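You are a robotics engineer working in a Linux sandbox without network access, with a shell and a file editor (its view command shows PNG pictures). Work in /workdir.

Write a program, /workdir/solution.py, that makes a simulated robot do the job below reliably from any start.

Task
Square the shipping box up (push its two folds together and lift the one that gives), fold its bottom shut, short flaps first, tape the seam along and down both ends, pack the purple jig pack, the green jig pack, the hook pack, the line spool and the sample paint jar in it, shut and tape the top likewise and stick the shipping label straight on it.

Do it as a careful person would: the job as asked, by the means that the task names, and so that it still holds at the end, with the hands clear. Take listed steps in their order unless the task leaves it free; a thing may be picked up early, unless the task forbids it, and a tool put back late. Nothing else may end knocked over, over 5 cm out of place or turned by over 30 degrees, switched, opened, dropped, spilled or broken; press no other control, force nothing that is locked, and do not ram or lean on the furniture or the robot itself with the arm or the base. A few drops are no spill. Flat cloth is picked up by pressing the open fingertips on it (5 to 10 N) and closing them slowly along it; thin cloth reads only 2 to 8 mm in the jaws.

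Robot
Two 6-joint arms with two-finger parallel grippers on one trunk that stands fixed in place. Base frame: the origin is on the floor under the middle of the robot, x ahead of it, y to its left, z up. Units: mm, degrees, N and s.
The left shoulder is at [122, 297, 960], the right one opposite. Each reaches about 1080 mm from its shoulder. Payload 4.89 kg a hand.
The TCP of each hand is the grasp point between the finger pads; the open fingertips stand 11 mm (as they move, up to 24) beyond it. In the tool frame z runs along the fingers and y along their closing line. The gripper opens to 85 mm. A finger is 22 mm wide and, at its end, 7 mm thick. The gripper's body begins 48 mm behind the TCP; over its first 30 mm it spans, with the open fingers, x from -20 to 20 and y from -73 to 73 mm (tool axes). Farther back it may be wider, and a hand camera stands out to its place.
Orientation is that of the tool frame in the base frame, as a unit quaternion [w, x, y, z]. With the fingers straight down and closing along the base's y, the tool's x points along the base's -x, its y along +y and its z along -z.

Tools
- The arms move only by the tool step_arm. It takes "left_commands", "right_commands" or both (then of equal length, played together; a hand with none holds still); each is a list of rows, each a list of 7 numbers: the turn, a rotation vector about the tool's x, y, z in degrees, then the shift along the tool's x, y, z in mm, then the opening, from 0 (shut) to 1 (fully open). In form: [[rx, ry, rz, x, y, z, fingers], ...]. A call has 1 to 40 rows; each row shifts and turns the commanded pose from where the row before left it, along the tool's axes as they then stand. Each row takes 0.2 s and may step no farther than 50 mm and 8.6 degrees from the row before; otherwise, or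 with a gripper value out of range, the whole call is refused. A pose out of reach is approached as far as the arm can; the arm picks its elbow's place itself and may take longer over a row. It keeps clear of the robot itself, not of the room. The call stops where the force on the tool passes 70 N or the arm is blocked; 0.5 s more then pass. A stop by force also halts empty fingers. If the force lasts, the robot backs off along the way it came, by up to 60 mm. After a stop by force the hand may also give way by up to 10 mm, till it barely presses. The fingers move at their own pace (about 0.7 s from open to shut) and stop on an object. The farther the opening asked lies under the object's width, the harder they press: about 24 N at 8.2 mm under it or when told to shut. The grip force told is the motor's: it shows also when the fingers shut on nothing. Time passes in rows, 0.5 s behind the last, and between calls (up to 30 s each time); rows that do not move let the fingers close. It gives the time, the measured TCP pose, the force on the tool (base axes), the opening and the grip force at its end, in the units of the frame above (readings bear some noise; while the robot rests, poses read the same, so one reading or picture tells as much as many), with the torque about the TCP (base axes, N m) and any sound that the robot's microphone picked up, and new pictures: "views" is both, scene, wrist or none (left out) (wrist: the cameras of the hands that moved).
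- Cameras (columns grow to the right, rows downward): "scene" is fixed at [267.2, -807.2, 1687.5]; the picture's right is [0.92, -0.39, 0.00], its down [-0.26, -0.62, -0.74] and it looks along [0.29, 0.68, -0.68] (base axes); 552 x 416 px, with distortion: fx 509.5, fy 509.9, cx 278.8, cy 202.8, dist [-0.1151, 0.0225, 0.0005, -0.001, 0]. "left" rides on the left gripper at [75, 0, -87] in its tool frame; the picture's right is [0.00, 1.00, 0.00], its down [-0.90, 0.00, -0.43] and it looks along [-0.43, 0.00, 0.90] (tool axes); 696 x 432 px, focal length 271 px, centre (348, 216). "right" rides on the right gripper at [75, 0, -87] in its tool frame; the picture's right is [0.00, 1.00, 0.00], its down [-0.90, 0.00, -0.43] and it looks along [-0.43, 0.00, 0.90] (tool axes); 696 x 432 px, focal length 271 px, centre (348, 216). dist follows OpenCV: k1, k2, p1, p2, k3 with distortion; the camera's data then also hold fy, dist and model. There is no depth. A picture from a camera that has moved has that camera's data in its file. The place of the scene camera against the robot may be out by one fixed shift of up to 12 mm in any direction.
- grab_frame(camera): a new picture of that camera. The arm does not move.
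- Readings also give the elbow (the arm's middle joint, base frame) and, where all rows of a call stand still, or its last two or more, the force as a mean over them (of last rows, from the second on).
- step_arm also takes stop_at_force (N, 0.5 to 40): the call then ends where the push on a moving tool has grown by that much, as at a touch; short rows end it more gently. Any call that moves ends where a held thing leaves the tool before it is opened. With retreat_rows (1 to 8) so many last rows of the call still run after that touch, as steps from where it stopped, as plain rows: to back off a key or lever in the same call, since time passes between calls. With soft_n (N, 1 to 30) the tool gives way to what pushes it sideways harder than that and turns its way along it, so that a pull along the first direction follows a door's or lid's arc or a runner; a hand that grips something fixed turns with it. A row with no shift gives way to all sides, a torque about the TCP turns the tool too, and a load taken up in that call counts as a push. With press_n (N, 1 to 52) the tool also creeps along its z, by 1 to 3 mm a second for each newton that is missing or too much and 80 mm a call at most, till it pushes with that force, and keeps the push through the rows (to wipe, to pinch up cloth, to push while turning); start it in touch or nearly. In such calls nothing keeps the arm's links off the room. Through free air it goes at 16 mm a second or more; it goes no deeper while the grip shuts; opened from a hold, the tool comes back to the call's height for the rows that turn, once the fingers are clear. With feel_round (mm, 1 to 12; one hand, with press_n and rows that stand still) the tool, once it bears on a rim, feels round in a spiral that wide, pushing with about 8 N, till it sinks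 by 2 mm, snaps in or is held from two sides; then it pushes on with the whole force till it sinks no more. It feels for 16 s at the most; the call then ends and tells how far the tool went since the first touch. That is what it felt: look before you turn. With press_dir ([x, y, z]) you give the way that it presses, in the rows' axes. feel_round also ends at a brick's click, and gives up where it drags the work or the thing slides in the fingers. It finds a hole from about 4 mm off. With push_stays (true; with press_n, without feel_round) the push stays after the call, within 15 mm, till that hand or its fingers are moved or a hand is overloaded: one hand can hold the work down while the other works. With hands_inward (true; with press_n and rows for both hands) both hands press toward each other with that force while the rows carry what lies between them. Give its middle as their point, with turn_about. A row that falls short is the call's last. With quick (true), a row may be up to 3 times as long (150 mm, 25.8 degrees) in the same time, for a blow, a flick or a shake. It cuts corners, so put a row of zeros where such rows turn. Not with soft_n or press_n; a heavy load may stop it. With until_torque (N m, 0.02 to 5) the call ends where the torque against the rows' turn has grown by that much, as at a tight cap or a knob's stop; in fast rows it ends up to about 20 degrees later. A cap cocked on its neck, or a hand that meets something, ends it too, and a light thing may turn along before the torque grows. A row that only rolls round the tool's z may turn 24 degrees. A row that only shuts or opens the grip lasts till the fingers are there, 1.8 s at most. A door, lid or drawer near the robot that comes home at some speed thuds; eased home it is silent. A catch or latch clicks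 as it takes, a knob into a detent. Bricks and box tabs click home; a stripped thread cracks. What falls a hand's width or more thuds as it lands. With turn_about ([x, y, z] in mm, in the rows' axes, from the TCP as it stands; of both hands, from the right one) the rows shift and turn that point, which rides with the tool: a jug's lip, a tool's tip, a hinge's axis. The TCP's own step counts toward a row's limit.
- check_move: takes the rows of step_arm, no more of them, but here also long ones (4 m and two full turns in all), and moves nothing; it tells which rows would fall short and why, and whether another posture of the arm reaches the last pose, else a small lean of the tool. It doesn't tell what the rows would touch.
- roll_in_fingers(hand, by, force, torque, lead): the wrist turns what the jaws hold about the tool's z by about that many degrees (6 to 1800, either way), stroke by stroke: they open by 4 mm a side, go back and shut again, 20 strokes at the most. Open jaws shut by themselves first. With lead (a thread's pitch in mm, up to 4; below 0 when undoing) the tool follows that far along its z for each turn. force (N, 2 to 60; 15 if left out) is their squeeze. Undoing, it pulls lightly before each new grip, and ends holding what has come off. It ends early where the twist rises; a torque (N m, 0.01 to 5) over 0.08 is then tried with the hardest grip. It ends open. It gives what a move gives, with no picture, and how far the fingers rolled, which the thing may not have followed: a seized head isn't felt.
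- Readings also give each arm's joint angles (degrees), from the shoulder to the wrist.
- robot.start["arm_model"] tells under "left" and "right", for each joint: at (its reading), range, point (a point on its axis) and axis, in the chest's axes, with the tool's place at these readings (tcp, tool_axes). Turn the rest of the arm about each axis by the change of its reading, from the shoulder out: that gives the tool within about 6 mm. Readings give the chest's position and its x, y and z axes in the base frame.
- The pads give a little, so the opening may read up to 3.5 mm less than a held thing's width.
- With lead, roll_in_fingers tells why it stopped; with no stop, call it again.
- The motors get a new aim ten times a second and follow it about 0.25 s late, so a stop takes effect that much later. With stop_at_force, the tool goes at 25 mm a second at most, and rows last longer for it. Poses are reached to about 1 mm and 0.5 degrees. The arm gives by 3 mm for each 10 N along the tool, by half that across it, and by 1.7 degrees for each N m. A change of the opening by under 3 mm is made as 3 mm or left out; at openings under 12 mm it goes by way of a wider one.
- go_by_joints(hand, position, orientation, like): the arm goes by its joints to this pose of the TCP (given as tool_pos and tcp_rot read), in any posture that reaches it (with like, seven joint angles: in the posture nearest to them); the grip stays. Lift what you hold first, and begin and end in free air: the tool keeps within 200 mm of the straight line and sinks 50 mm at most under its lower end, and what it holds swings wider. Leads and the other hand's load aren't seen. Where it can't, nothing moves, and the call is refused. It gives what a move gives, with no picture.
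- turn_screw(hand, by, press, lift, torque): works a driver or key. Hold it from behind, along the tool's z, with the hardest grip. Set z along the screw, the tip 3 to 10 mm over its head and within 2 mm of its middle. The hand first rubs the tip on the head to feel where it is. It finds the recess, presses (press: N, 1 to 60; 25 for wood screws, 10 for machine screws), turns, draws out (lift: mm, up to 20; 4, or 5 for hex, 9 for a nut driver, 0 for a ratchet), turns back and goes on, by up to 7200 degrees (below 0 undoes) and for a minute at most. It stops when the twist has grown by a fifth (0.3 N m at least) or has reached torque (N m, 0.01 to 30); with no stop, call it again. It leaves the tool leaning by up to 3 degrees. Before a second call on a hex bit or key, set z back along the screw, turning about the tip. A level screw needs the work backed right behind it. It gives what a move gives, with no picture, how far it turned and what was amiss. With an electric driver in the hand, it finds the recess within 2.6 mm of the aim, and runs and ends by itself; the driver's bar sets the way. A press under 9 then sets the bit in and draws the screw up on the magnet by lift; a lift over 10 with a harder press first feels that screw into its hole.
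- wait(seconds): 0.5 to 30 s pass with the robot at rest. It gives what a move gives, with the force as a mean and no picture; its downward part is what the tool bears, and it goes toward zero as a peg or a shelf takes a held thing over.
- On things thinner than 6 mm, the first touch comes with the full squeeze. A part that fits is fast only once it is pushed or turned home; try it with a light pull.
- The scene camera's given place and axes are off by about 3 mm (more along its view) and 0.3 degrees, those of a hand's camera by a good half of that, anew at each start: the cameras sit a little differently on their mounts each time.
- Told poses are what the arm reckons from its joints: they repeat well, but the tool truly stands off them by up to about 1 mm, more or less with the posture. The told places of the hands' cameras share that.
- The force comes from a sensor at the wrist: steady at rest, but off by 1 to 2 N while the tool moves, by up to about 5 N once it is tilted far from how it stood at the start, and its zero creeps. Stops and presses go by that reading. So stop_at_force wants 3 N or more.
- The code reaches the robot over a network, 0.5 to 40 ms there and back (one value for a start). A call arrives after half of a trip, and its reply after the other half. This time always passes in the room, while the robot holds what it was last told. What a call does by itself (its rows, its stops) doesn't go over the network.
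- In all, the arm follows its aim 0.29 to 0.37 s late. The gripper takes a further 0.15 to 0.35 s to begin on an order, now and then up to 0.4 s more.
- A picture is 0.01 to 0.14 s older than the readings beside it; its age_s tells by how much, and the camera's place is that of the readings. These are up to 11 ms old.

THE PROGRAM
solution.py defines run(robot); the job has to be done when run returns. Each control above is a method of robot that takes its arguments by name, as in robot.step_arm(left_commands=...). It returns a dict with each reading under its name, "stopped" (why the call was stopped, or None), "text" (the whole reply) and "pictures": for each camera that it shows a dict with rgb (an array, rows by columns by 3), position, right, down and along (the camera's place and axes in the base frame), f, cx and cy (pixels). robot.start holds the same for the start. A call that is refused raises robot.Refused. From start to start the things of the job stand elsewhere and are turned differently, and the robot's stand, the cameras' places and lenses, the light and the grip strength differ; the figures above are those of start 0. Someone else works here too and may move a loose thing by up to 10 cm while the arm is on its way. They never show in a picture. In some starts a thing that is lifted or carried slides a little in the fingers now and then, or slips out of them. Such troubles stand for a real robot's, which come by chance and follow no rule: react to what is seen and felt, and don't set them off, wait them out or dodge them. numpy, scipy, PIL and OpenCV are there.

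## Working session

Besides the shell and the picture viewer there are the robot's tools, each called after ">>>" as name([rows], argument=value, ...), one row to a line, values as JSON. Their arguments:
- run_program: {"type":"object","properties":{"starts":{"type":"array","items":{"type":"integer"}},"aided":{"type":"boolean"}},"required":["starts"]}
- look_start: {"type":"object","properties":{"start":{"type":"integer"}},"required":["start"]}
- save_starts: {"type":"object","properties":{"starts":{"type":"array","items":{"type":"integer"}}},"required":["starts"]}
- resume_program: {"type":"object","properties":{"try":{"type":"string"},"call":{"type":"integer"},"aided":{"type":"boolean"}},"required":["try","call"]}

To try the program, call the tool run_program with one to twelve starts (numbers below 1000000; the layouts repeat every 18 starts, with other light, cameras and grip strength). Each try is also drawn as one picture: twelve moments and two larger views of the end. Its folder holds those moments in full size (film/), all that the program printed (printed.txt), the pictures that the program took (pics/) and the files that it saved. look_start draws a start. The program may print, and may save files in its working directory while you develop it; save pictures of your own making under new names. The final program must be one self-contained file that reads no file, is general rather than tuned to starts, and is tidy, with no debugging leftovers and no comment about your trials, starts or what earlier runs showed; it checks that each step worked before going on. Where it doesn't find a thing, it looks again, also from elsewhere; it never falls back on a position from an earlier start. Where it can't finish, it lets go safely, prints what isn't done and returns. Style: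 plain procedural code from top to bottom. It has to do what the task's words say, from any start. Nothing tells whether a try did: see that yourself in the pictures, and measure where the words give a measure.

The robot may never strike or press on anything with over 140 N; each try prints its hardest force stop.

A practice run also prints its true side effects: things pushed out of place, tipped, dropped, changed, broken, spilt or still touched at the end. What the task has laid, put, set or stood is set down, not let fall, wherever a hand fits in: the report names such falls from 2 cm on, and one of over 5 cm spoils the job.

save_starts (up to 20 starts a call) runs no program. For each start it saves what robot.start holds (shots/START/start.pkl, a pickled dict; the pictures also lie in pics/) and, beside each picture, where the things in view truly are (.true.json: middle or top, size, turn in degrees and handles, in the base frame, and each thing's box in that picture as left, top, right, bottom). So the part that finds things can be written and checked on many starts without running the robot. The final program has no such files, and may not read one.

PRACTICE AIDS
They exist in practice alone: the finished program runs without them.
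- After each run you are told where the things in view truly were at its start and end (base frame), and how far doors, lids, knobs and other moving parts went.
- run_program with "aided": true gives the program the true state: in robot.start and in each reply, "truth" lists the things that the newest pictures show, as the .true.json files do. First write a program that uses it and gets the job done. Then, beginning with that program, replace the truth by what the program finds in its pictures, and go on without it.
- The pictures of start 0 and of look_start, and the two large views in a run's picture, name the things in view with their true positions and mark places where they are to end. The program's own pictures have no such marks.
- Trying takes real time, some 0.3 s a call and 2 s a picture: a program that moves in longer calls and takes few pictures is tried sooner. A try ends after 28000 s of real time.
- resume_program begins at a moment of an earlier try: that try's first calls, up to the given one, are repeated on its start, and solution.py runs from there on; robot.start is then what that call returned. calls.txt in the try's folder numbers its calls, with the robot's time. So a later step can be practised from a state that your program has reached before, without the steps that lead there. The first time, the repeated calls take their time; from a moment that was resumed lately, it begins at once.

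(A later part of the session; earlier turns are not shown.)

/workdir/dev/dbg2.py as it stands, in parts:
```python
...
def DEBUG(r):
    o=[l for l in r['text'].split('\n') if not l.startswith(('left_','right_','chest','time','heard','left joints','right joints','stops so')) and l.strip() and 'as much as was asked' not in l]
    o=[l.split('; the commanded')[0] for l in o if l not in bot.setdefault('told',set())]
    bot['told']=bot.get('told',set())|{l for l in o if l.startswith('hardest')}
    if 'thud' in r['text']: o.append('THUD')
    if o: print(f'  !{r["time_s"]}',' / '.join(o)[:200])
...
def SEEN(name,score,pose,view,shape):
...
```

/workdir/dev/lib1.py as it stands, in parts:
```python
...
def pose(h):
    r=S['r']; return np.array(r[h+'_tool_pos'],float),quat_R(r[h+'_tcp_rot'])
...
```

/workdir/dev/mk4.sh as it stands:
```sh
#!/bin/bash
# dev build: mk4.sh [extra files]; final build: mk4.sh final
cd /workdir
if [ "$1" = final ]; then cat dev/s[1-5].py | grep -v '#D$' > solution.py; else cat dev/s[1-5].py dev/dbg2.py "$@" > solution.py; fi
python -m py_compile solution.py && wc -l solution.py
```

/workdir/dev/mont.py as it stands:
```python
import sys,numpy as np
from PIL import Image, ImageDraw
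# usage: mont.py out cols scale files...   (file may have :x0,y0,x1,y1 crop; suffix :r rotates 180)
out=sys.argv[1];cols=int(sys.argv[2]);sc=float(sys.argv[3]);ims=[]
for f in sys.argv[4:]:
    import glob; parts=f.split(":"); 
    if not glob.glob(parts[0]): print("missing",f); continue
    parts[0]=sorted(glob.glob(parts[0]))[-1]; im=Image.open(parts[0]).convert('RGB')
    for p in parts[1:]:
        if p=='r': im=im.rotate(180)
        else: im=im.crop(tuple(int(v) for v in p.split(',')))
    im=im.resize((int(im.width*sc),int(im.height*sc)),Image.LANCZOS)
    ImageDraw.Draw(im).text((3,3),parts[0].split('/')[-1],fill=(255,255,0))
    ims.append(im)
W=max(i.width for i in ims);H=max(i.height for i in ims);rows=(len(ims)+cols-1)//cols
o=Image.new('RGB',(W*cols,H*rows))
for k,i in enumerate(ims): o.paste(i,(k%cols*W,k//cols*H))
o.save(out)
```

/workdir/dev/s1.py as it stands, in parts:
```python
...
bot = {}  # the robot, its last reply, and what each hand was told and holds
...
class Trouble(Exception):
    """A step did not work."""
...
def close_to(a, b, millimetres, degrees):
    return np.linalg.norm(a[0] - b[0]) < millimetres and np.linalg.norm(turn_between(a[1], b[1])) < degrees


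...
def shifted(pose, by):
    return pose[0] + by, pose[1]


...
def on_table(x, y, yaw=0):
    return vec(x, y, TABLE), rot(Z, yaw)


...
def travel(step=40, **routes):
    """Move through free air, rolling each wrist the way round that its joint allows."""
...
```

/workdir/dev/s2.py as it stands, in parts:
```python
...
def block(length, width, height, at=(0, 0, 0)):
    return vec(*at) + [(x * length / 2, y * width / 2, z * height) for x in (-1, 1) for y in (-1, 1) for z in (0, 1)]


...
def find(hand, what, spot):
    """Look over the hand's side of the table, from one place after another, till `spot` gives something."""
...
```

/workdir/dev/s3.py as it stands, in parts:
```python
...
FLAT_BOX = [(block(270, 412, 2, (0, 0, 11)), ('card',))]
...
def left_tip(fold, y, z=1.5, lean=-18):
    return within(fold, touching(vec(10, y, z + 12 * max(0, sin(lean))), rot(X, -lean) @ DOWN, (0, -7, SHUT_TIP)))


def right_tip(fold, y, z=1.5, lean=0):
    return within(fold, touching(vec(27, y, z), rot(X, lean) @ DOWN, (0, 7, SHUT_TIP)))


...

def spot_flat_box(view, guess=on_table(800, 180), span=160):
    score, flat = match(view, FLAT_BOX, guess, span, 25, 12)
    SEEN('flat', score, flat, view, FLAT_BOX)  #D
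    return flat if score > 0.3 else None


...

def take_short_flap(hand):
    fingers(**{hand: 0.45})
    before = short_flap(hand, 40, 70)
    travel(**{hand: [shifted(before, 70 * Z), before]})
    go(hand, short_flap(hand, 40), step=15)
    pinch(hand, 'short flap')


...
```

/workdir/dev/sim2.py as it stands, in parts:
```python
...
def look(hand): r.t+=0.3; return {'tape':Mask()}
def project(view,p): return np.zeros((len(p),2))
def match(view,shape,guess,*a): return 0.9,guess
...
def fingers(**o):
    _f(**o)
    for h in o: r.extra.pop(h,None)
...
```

>>> run_program(starts=[0], aided=true)

```text
start 0: the program ran to its end; ended at 23 s after 21 calls; force stops 0; side effects: none; picture: runs/052_start0/film.png
truly, at the start (base frame, mm): shipping box middle [774.0, 290.0, 742.0], turned -90.0 degrees; jig pack middle [697.0, 589.0, 754.0], turned 168.0 degrees; shipping box inside top [734.0, 290.0, 833.0], turned -90.0 degrees; jig pack middle [698.0, 499.0, 754.0], turned -4.0 degrees; hook pack middle [681.0, -78.0, 752.0], turned -58.0 degrees; line spool middle [656.0, -291.0, 752.0], turned 163.0 degrees; sample paint jar middle [837.0, 708.0, 767.0], turned 7.0 degrees; shipping label middle [909.0, 542.0, 815.0], turned -121.0 degrees; shipping box left bottom flap middle [687.0, 320.0, 749.0], turned to 0.0 degrees (shut 90.0, open 0.0); shipping box front bottom flap middle [683.0, 290.0, 742.0], turned to 0.0 degrees (shut 90.0, open 0.0); shipping box back bottom flap middle [683.0, 110.0, 752.0], turned to 0.0 degrees (shut 90.0, open 0.0); shipping box right bottom flap middle [687.0, 80.0, 745.0], turned to -0.0 degrees (shut 90.0, open 0.0); shipping box left wall middle [774.0, 320.0, 749.0], turned to 2.0 degrees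 (shut 90.0, open 0.0); label feeder middle [924.0, 533.0, 777.0], turned -121.0 degrees; shipping box right wall middle [774.0, 80.0, 745.0], turned to 2.0 degrees (shut 90.0, open 0.0); shipping box back wall middle [774.0, 110.0, 752.0], turned to 178.0 degrees (shut 90.0, open 0.0)
truly, at the end (base frame, mm): shipping box middle [774.0, 290.0, 742.0], turned -90.0 degrees; jig pack middle [697.0, 589.0, 754.0], turned 168.0 degrees; shipping box inside top [734.0, 290.0, 833.0], turned -90.0 degrees; jig pack middle [698.0, 499.0, 754.0], turned -4.0 degrees; hook pack middle [681.0, -78.0, 752.0], turned -58.0 degrees; line spool middle [656.0, -291.0, 752.0], turned 163.0 degrees; sample paint jar middle [837.0, 708.0, 767.0], turned 7.0 degrees; shipping label middle [909.0, 542.0, 815.0], turned -121.0 degrees; shipping box left wall middle [774.0, 320.0, 749.0], turned to 2.0 degrees (shut 90.0, open 0.0); shipping box right wall middle [774.0, 80.0, 745.0], turned to 2.0 degrees (shut 90.0, open 0.0); shipping box right top flap middle [861.0, 80.0, 745.0], turned to -0.0 degrees (shut 90.0, open 0.0); shipping box left top flap middle [861.0, 320.0, 749.0], turned to 0.0 degrees (shut 90.0, open 0.0); shipping box back wall middle [774.0, 110.0, 752.0], turned to 178.0 degrees (shut 90.0, open 0.0); shipping box left bottom flap middle [687.0, 320.0, 749.0], turned to 0.0 degrees (shut 90.0, open 0.0); shipping box back top flap middle [865.0, 110.0, 752.0], turned to 0.0 degrees (shut 90.0, open 0.0); shipping box right bottom flap middle [687.0, 80.0, 745.0], turned to -0.0 degrees (shut 90.0, open 0.0)
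truly, parts that move: shipping box left bottom flap turns from 90 (shut) to 0 (open) degrees: 0 at the start, 0 to 0 on the way, 0 at the end; shipping box front bottom flap turns from 90 (shut) to 0 (open) degrees: 0 at the start, 0 to 0 on the way, 0 at the end; shipping box back bottom flap turns from 90 (shut) to 0 (open) degrees: 0 at the start, 0 to 0 on the way, 0 at the end; shipping box right bottom flap turns from 90 (shut) to 0 (open) degrees: -0 at the start, -0 to -0 on the way, -0 at the end; shipping box left wall turns from 90 (shut) to 0 (open) degrees: 2 at the start, 2 to 2 on the way, 2 at the end; shipping box right wall turns from 90 (shut) to 0 (open) degrees: 2 at the start, 2 to 2 on the way, 2 at the end; shipping box back wall turns from 90 (shut) to 0 (open) degrees: 178 at the start, 178 to 178 on the way, 178 at the end; shipping box left top flap turns from 90 (shut) to 0 (open) degrees: 0 at the start, 0 to 0 on the way, 0 at the end
== 0 t=0.0 call 0
[ipping box 0.59 [771. 290.] -0 err [-3. -0.] -0.2]
[ipping box 0.20 [767. 293.] 2 err [-7.  3.] 2.3]
[ipping box 0.28 [770. 286.] 2 err [-4. -4.] 1.8]
Trying again, as the flat box was lost from sight.
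[ipping box 0.57 [771. 290.] -0 err [-3. -0.] -0.2]
[ipping box 0.20 [764. 290.] -0 err [-10.  -0.] -0.3]
[ipping box 0.28 [771. 291.] 1 err [-3.  1.] 1.3]
Trying again, as the flat box was lost from sight.
[ipping box 0.59 [770. 290.] -0 err [-4. -0.] -0.2]
[ipping box 0.21 [766. 290.] -0 err [-8. -0.] -0.3]
[ipping box 0.28 [771. 286.] 2 err [-3. -4.] 1.8]
Stopped, as the flat box was lost from sight. Not done: squaring the box, shutting the bottom, taping the bottom, turning the box over, packing, shutting the top, taping the top, labelling.
stopped t=22 l[0,1,0]o0 r[0,0,0]o0 fw[774, 290, 742] th:2 in[734, 290, 833]y-90
```

```bash
cd /workdir; ls runs/052_start0 runs/052_start0/pics | head -50; python dev/mont.py /tmp/m.png 2 1.2 runs/052_start0/seen_0[1-3]*.jpg
```

```text
runs/052_start0:
calls.txt
film
film.png
pics
printed.txt
seen_01_ngbox.jpg
seen_02_ngbox.jpg
seen_03_ngbox.jpg
seen_04_ngbox.jpg
seen_05_ngbox.jpg
seen_06_ngbox.jpg
seen_07_ngbox.jpg
seen_08_ngbox.jpg
seen_09_ngbox.jpg
solution.py

runs/052_start0/pics:
000_left.json
000_left.png
000_right.json
000_right.png
000_scene.json
000_scene.png
003_left.json
003_left.png
006_left.json
006_left.png
007_right.json
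007_right.png
012_left.json
012_left.png
014_left.json
014_left.png
015_right.json
015_right.png
020_left.json
020_left.png
022_left.json
022_left.png
023_right.json
023_right.png
024_left.json
024_left.png
```

View /tmp/m.png

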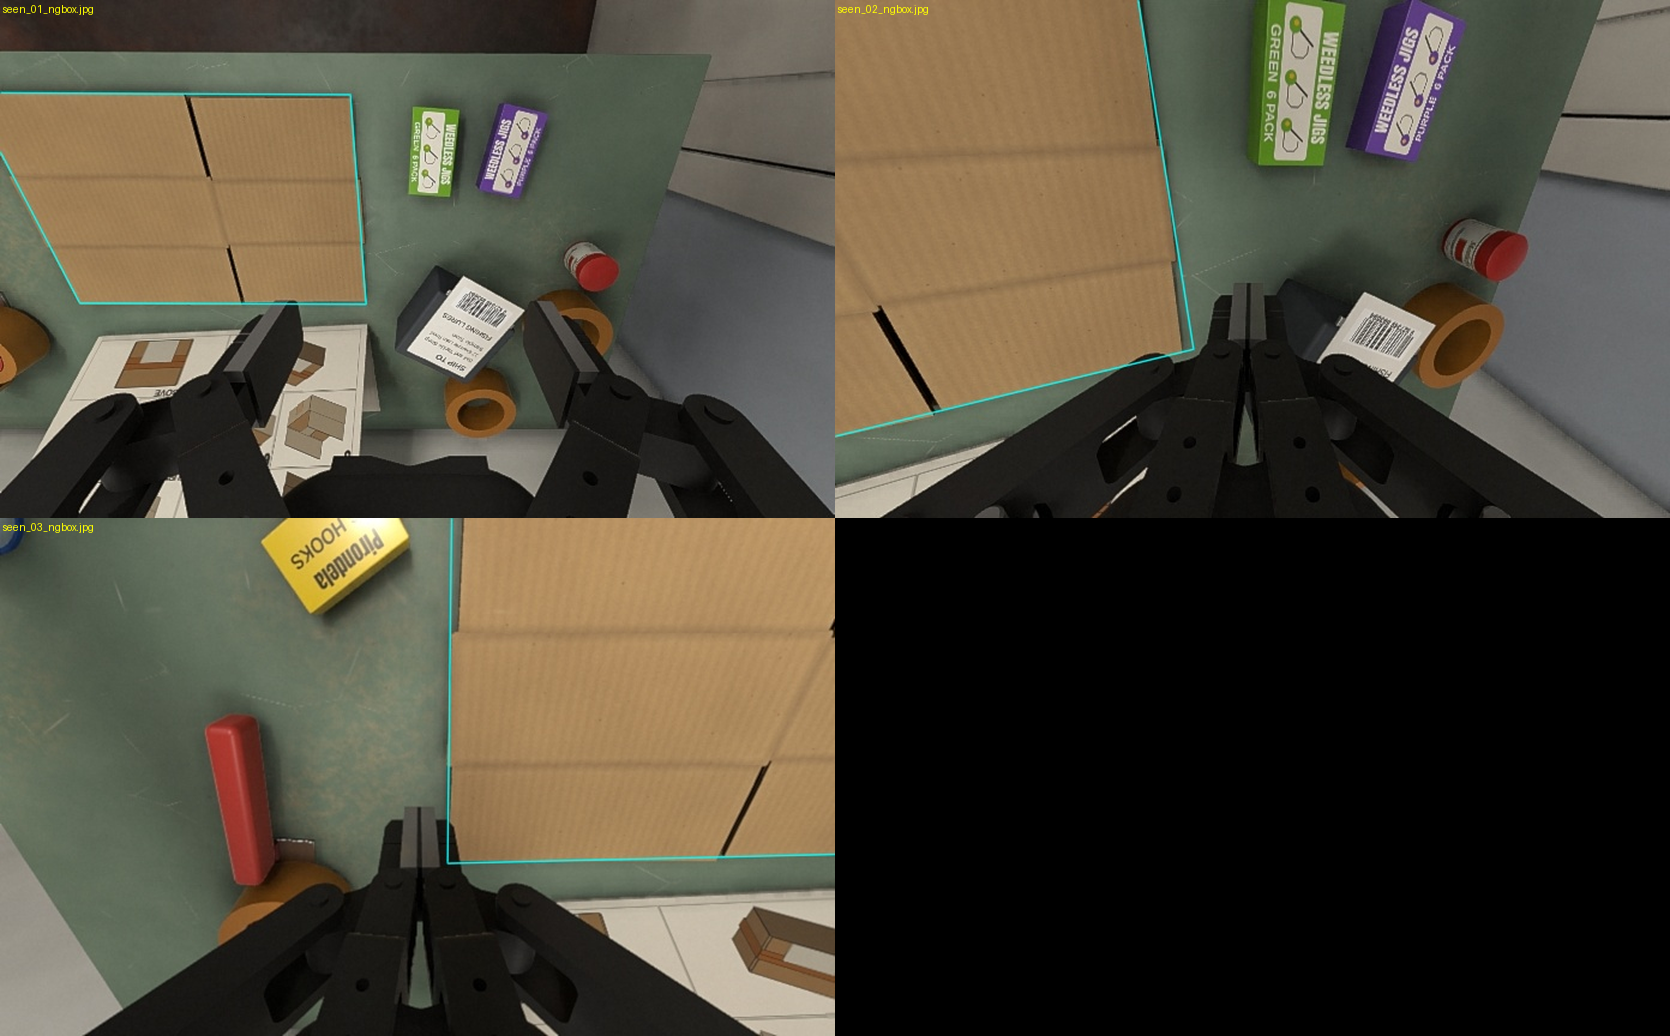

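```bash
cd /workdir; python - <<'E'
s=open('dev/s3.py').read()
a=s.index('def spot_flat_box'); b=s.index('def take_short_flap')
s=s[:a]+'''def spot_flat_box(view):
    score, flat = match(view, FLAT_BOX, on_table(800, 180), 160, 25, 12)
    SEEN('flat', score, flat, view, FLAT_BOX)  #D
    return flat if score > 0.36 else None


def hover_over_folds():
    """Bring a hand over each fold of the flat box, and check that it still lies there."""
    flat = find('left', 'flat box', spot_flat_box)
    fold = shifted(flat, flat[1] @ (210 * Y))
    fingers(left=0, right=0)
    travel(left=left_tip(fold, 15, 130), right=right_tip(fold, -435, 130))
    if not close_to(flat, match(look('right'), FLAT_BOX, flat, 120, 25, 12)[1], 18, 5):
        raise Trouble('the flat box has been moved')
    return fold


'''+s[b:]
open('dev/s3.py','w').write(s)
E
dev/mk4.sh
```

```text
1139 solution.py
```

>>> run_program(starts=[0], aided=true)

```text
start 0: the program ran to its end; ended at 362 s after 181 calls; force stops 0; side effects: none; picture: runs/053_start0/film.png
truly, at the start (base frame, mm): shipping box middle [774.0, 290.0, 742.0], turned -90.0 degrees; jig pack middle [697.0, 589.0, 754.0], turned 168.0 degrees; shipping box inside top [734.0, 290.0, 833.0], turned -90.0 degrees; jig pack middle [698.0, 499.0, 754.0], turned -4.0 degrees; hook pack middle [681.0, -78.0, 752.0], turned -58.0 degrees; line spool middle [656.0, -291.0, 752.0], turned 163.0 degrees; sample paint jar middle [837.0, 708.0, 767.0], turned 7.0 degrees; shipping label middle [909.0, 542.0, 815.0], turned -121.0 degrees; shipping box left bottom flap middle [687.0, 320.0, 749.0], turned to 0.0 degrees (shut 90.0, open 0.0); shipping box front bottom flap middle [683.0, 290.0, 742.0],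 turned to 0.0 degrees (shut 90.0, open 0.0); shipping box back bottom flap middle [683.0, 110.0, 752.0], turned to 0.0 degrees (shut 90.0, open 0.0); shipping box right bottom flap middle [687.0, 80.0, 745.0], turned to -0.0 degrees (shut 90.0, open 0.0); shipping box left wall middle [774.0, 320.0, 749.0], turned to 2.0 degrees (shut 90.0, open 0.0); label feeder middle [924.0, 533.0, 777.0], turned -121.0 degrees; shipping box right wall middle [774.0, 80.0, 745.0], turned to 2.0 degrees (shut 90.0, open 0.0); shipping box back wall middle [774.0, 110.0, 752.0], turned to 178.0 degrees (shut 90.0, open 0.0)
truly, at the end (base frame, mm): shipping box middle [731.0, 37.0, 787.0], turned 168.0 degrees; jig pack middle [697.0, 589.0, 754.0], turned 168.0 degrees; shipping box inside top [749.0, 127.0, 748.0], turned 168.0 degrees; jig pack middle [698.0, 499.0, 754.0], turned -4.0 degrees; hook pack middle [674.0, -144.0, 752.0], turned -56.0 degrees; line spool middle [656.0, -291.0, 752.0], turned 163.0 degrees; sample paint jar middle [837.0, 708.0, 767.0], turned 7.0 degrees; shipping label middle [909.0, 542.0, 815.0], turned -121.0 degrees; shipping box right top flap middle [627.0, 152.0, 875.0], turned to 0.0 degrees (shut 90.0, open 0.0); shipping box back top flap middle [762.0, 217.0, 879.0], turned to 0.9 degrees (shut 90.0, open 0.0); shipping box front top flap middle [731.0, 37.0, 879.0], turned to 1.0 degrees (shut 90.0, open 0.0); shipping box right wall middle [627.0, 152.0, 787.0], turned to 88.0 degrees (shut 90.0, open 0.0); shipping box back wall middle [762.0, 218.0, 787.0], turned to 92.0 degrees (shut 90.0, open 0.0); shipping box right bottom flap middle [672.0, 144.0, 746.0], turned to 89.9 degrees (shut 90.0, open 0.0); shipping box left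 top flap middle [866.0, 102.0, 875.0], turned to -0.0 degrees (shut 90.0, open 0.0); shipping box back bottom flap middle [753.0, 173.0, 742.0], turned to 90.2 degrees (shut 90.0, open 0.0)
truly, parts that move: shipping box left bottom flap turns from 90 (shut) to 0 (open) degrees: 0 at the start, -1.8 to 135.9 on the way, 89.9 at the end; shipping box front bottom flap turns from 90 (shut) to 0 (open) degrees: 0 at the start, -1.5 to 90.3 on the way, 90.2 at the end; shipping box back bottom flap turns from 90 (shut) to 0 (open) degrees: 0 at the start, -0.2 to 90.3 on the way, 90.2 at the end; shipping box right bottom flap turns from 90 (shut) to 0 (open) degrees: -0 at the start, -0.6 to 135.7 on the way, 89.9 at the end; shipping box left wall turns from 90 (shut) to 0 (open) degrees: 2 at the start, 2 to 133.8 on the way, 88 at the end; shipping box right wall turns from 90 (shut) to 0 (open) degrees: 2 at the start, 2 to 133.8 on the way, 88 at the end; shipping box back wall turns from 90 (shut) to 0 (open) degrees: 178 at the start, 46.2 to 178 on the way, 92 at the end; shipping box left top flap turns from 90 (shut) to 0 (open) degrees: 0 at the start, 0 to 0 on the way, -0 at the end
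-10 lB:93 rB:93
gripA t=155 l[-1,0,2]o85 r[1,1,-1]o4 
A t=159 l[0,0,1]o85 r[0,2,4]o4 th:89 fB:74 in[746, 124, 916]y-10 lB:93 rB:93
B t=168 l[-2,3,6]o46 r[5,-2,1]o4 fw[729, 29, 876] bB:70 th:88 fB:75 fT:3 in[747, 119, 916]y-11 lB:89 rB:89
11.7@0.0 15.3@3.1 18.8@4.8 flat t=176 l[-2,2,18]o48 r[2,1,0]o8 fw[729, 26, 876] bB:90 th:88 fB:90 in[747, 116, 916]y-11 lB:90 rB:90
== 2 t=178.5 call 0
[d tape gun 0.63 [ 932. -151.] -4]
[d tape gun 0.52 [ 932. -153.] -4 err [-1. -0.] 0.8]
hub taken 285,124 n18169 gap 24.3
[box inside 0.37 [749. 106.] -13 err [  2. -10.] -2.3]
hub far 290,129 n16119 gap 24.0
6.5@0.0 7.7@2.2 rips 1 [ 5. -0. -1.]
6.8@0.0 10.9@4.5 rips 2 [ 6. -0. -2.]
9.4@0.0 rips 2 [ 2. -0. 11.]
  !226.7 stopped in row 2 (left hand): the held thing left the tool
13.5@0.0 19.1@2.7 brace t=234 l[-2,-2,20]o46 r[1,-1,6]o24 
10.7@0.0 9.3@-1.3 rips 7 [0. 1. 6.]
3.3@0.0 5.4@4.7 6.7@7.2 7.0@8.5 rips 3 [-6.  2.  0.]
cut heard: snap
taped t=267 l[-1,0,19]o47 r[0,0,-5]o23 bB:90 th:88 fB:90 in[749, 120, 916]y-11 lB:90 rB:90
  !267.6 stopped in row 2 (left hand): the held thing left the tool
hub back 291,124 n18144 gap 22.7
[d tape gun 0.51 [ 932. -156.] -4 err [-1. -1.] 1.1]
[box inside 0.40 [753. 114.] -15 err [ 5. -6.] -3.5]
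[box inside 0.52 [751. 118.] -13 err [ 3. -2.] -1.8]
tape share 0.76
== 3 t=296.7 call 0
squeeze t=308 l[6,11,-3]o60 r[-2,-11,0]o60 
turned t=312 l[2,11,0]o60 r[-4,-12,-1]o60 
squeeze t=323 l[5,12,-5]o61 r[0,-12,2]o61 
turned t=327 l[-2,12,2]o61 r[0,-14,-2]o61 
  !328.9 stopped in row 3 (left hand): the held thing left the tool
  !331.4 stopped in row 4 (right hand): the held thing left the tool
over t=334 l[-1,-1,1]o60 r[-1,-1,0]o60 bB:90 th:88 fB:90 in[749, 127, 748]y168 lB:90 rB:90
== 4 t=339.1 call 0
[box inside 0.38 [744. 120.] -12 err [-5. -7.] 0.4]
[box inside 0.42 [751. 121.] -12 err [ 2. -6.] -0.2]
[box inside 0.37 [745. 120.] -12 err [-4. -7.] 0.0]
Trying again, as the box is not to be seen.
[box inside 0.38 [744. 120.] -12 err [-5. -7.] 0.4]
[box inside 0.42 [750. 121.] -12 err [ 1. -6.] -0.5]
[box inside 0.36 [745. 120.] -12 err [-4. -7.] 0.0]
Trying again, as the box is not to be seen.
[box inside 0.38 [744. 120.] -12 err [-5. -7.] 0.2]
[box inside 0.42 [750. 121.] -12 err [ 1. -6.] -0.3]
[box inside 0.36 [745. 120.] -12 err [-4. -7.] 0.2]
Stopped, as the box is not to be seen. Not done: packing, shutting the top, taping the top, labelling.
stopped t=362 l[0,0,0]o85 r[0,0,0]o60 fw[731, 37, 787] bB:90 th:88 in[749, 127, 748]y168 rB:90
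```

```bash
cd /workdir; head -30 runs/053_start0/printed.txt; ls runs/053_start0/*.jpg; python dev/mont.py /tmp/m.png 3 0.9 runs/053_start0/seen_*nside.jpg
```

```text
== 0 t=0.0 call 0
[ipping box 0.59 [771. 290.] -0 err [-3. -0.] -0.2]
squeezed t=14 l[-2,31,6]o0 r[0,-30,2]o0 
lifted t=18 l[0,4,5]o0 r[0,-4,0]o0 
open t=24 l[0,4,0]o0 r[-1,-4,6]o0 
open t=27 l[-2,3,7]o0 r[1,-8,4]o0 
gripped t=46 l[3,0,0]o4 r[0,3,2]o4 fw[766, 169, 742] th:38 in[726, 169, 833]y-90
both t=75 l[2,-3,-4]o4 r[-1,0,8]o4 
down t=81 l[-1,1,5]o4 r[1,2,7]o4 
stands t=85 l[-1,1,2]o34 r[0,0,0]o34 fw[662, 173, 876] th:91 in[754, 171, 916]y-91
== 1 t=84.9 call 0
folding t=88 l[0,0,0]o0 r[-1,-1,0]o0 
creased t=105 l[0,-1,-1]o0 r[0,0,0]o0 fw[662, 171, 876] th:91 in[754, 169, 916]y-91 lB:82 rB:82
[box inside 0.43 [755. 162.] -90 err [ 1. -7.] 0.5]
[box inside 0.51 [753. 167.] -91 err [-1. -2.] -0.1]
taken t=118 l[-1,0,0]o4 r[0,0,0]o0 
[box inside 0.37 [736. 122.] -13 err [ 4. -9.] -2.6]
[box inside 0.58 [732. 127.] -11 err [-0. -4.] -0.7]
taken t=132 l[-1,0,0]o4 r[-1,0,0]o0 
[box inside 0.38 [747. 123.] -10 err [ 2. -5.] -0.5]
[box inside 0.58 [747. 124.] -11 err [ 2. -4.] -0.9]
held t=147 l[-1,0,2]o85 r[0,0,0]o0 fw[729, 37, 876] th:88 in[745, 128, 916]y-10 lB:93 rB:93
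gripA t=155 l[-1,0,2]o85 r[1,1,-1]o4 
A t=159 l[0,0,1]o85 r[0,2,4]o4 th:89 fB:74 in[746, 124, 916]y-10 lB:93 rB:93
B t=168 l[-2,3,6]o46 r[5,-2,1]o4 fw[729, 29, 876] bB:70 th:88 fB:75 fT:3 in[747, 119, 916]y-11 lB:89 rB:89
11.7@0.0 15.3@3.1 18.8@4.8 flat t=176 l[-2,2,18]o48 r[2,1,0]o8 fw[729, 26, 876] bB:90 th:88 fB:90 in[747, 116, 916]y-11 lB:90 rB:90
== 2 t=178.5 call 0
[d tape gun 0.63 [ 932. -151.] -4]
[d tape gun 0.52 [ 932. -153.] -4 err [-1. -0.] 0.8]
hub taken 285,124 n18169 gap 24.3
runs/053_start0/seen_01_ngbox.jpg
runs/053_start0/seen_02_inside.jpg
runs/053_start0/seen_03_inside.jpg
runs/053_start0/seen_04_inside.jpg
runs/053_start0/seen_05_inside.jpg
runs/053_start0/seen_06_inside.jpg
runs/053_start0/seen_07_inside.jpg
runs/053_start0/seen_08_pegun.jpg
runs/053_start0/seen_09_pegun.jpg
runs/053_start0/seen_10_inside.jpg
runs/053_start0/seen_11_pegun.jpg
runs/053_start0/seen_12_inside.jpg
runs/053_start0/seen_13_inside.jpg
runs/053_start0/seen_14_inside.jpg
runs/053_start0/seen_15_inside.jpg
runs/053_start0/seen_16_inside.jpg
runs/053_start0/seen_17_inside.jpg
runs/053_start0/seen_18_inside.jpg
runs/053_start0/seen_19_inside.jpg
runs/053_start0/seen_20_inside.jpg
runs/053_start0/seen_21_inside.jpg
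runs/053_start0/seen_22_inside.jpg
```

View /tmp/m.png

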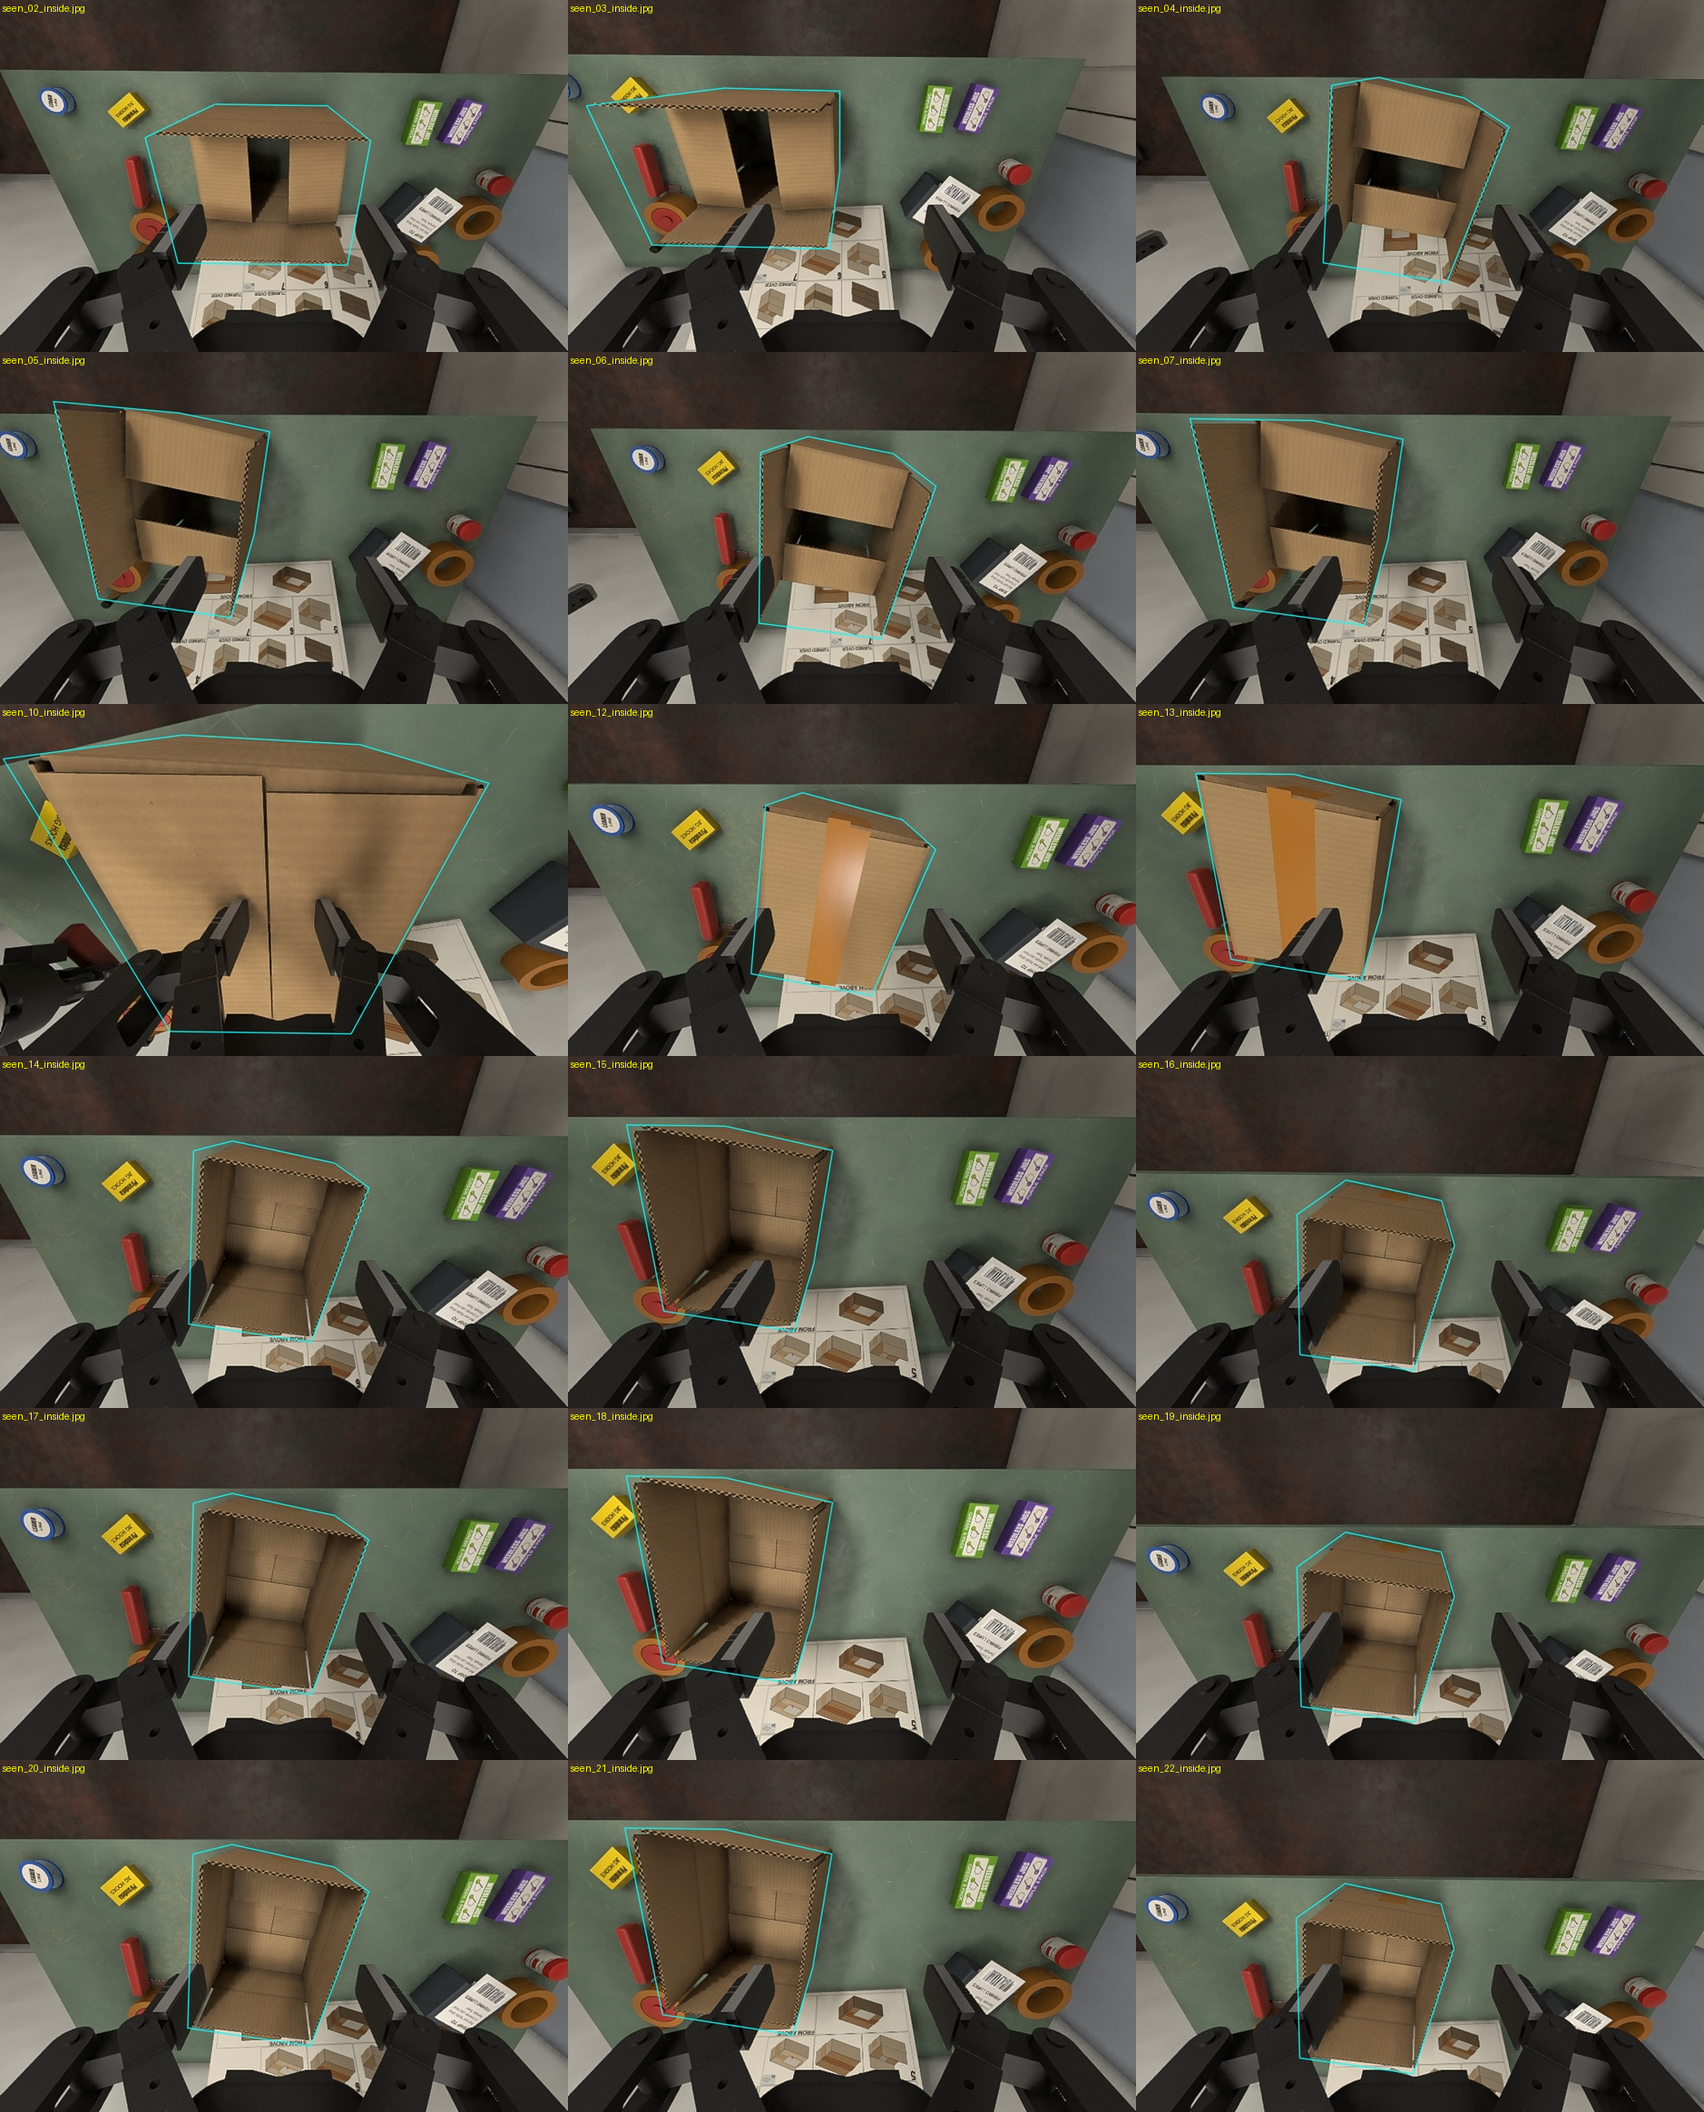

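```bash
cd /workdir; cat dev/vt.py; ls runs/053_start0/pics | grep png | tr '\n' ' '; cat runs/053_start0/pics/$(ls runs/053_start0/pics | grep json | tail -2 | head -1); sed -n '1,3p;40,44p' runs/053_start0/calls.txt | cut -c1-200
```

```text
import sys,os,time,pickle
for f in('p0','p_see','truths'): exec(open(f'/workdir/dev/{f}.py').read())
exec(open('/workdir/dev/vz.py').read())
class Cam:
    def grab_frame(s,camera): return {'pictures':{camera:s.pic}}
def view_of(path):
    c=Cam(); c.pic=load(path); bot['robot']=c; return look('left')
def yaw_of(p): return np.degrees(np.arctan2(p[1][1,0],p[1][0,0]))
def draw(im,view,shape,pose,col=(255,0,255),s=1):
    for corners,_ in shape:
        h=cv2.convexHull(project(view,pose[0]+corners@pose[1].T)); cv2.polylines(im,[np.int32(((h+0.5)*s-0.5)*16)],True,col,1,cv2.LINE_AA,4)
000_left.png 000_right.png 000_scene.png 003_left.png 006_right.png 030_left.png 046_left.png 056_left.png 059_left.png 061_left.png 070_left.png 072_left.png 081_left.png 083_left.png 087_left.png 093_left.png 098_left.png 105_left.png 109_right.png 111_right.png 116_right.png 118_left.png 121_right.png 154_left.png 159_right.png 164_right.png 168_left.png 170_left.png 190_left.png 195_left.png 197_left.png 199_left.png 203_left.png 205_left.png 207_left.png 212_left.png 214_left.png 216_left.png 217_left.png {"position": [512.2, 195.4, 1162.2], "right": [-0.0078, 1.0, -0.0008], "down": [0.9027, 0.0074, 0.4302], "along": [0.4303, 0.0026, -0.9027], "f": 271.1, "cx": 348.0, "cy": 216.0, "age_s": 0.03}1 2.1 s step_arm
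2 4.0 s step_arm
3 4.0 s grab_frame
40 103.3 s step_arm
41 105.4 s step_arm
42 105.4 s grab_frame
43 108.1 s step_arm
44 108.1 s grab_frame
```

```bash
cd /workdir; cat > dev/vt.py <<'E'
import sys,os,time,pickle,json,glob
for f in('s1','s2','s3','s4','s5'): exec(open(f'/workdir/dev/{f}.py').read())
from PIL import Image
LOG=DEBUG=SEEN=tb=lambda *a,**k:None
def load(path):
    d=json.load(open(path[:-4]+'.json')); d={k:(np.array(v,float) if isinstance(v,list) else v) for k,v in d.items()}; d['rgb']=np.array(Image.open(path).convert('RGB')); return d
class Cam:
    def grab_frame(s,camera): return {'pictures':{camera:s.pic}}
def view_of(path):
    c=Cam(); c.pic=load(path); bot['robot']=c; return look('left')
def yaw_of(p): return np.degrees(np.arctan2(p[1][1,0],p[1][0,0]))
def draw(im,view,shape,pose,col=(255,0,255),s=1):
    for corners,_ in shape:
        h=cv2.convexHull(project(view,pose[0]+corners@pose[1].T)); cv2.polylines(im,[np.int32(((h+0.5)*s-0.5)*16)],True,col,1,cv2.LINE_AA,4)
def big(view,s=2): return cv2.resize(view['rgb'][...,::-1],None,fx=s,fy=s,interpolation=cv2.INTER_CUBIC)
E
cat > /tmp/a.py <<'E'
exec(open('/workdir/dev/vt.py').read())
ims=[]
for n,h,p in (('195',184,(749,127,-12)),('197',184,(749,127,-12)),('118',184,(747,116,-11)),('168',184,(748,120,-11))):
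    v=view_of(f'runs/053_start0/pics/{n}_left.png'); im=big(v); pose=on_table(*p)
    for z,c in((0,(0,255,0)),(95,(0,255,255)),(h,(255,0,255))): draw(im,v,[(block(248,188,0,(0,0,z)),0)],pose,c,2)
    ims.append(im[:760,0:1250] if n=='118' else im[:760,100:1000])
    print(v['position'],v['f'])
cv2.imwrite('/tmp/m.png',np.vstack([np.hstack(ims[:2]),np.hstack([ims[2],ims[3][:,300:850]])]))
E
python /tmp/a.py
```

```text
[ 582.4  146.  1162.2] 271.1
[ 612.5  277.  1162.5] 271.1
[ 614.9  148.  1018.6] 271.1
[ 581.1  143.4 1161.9] 271.1
```

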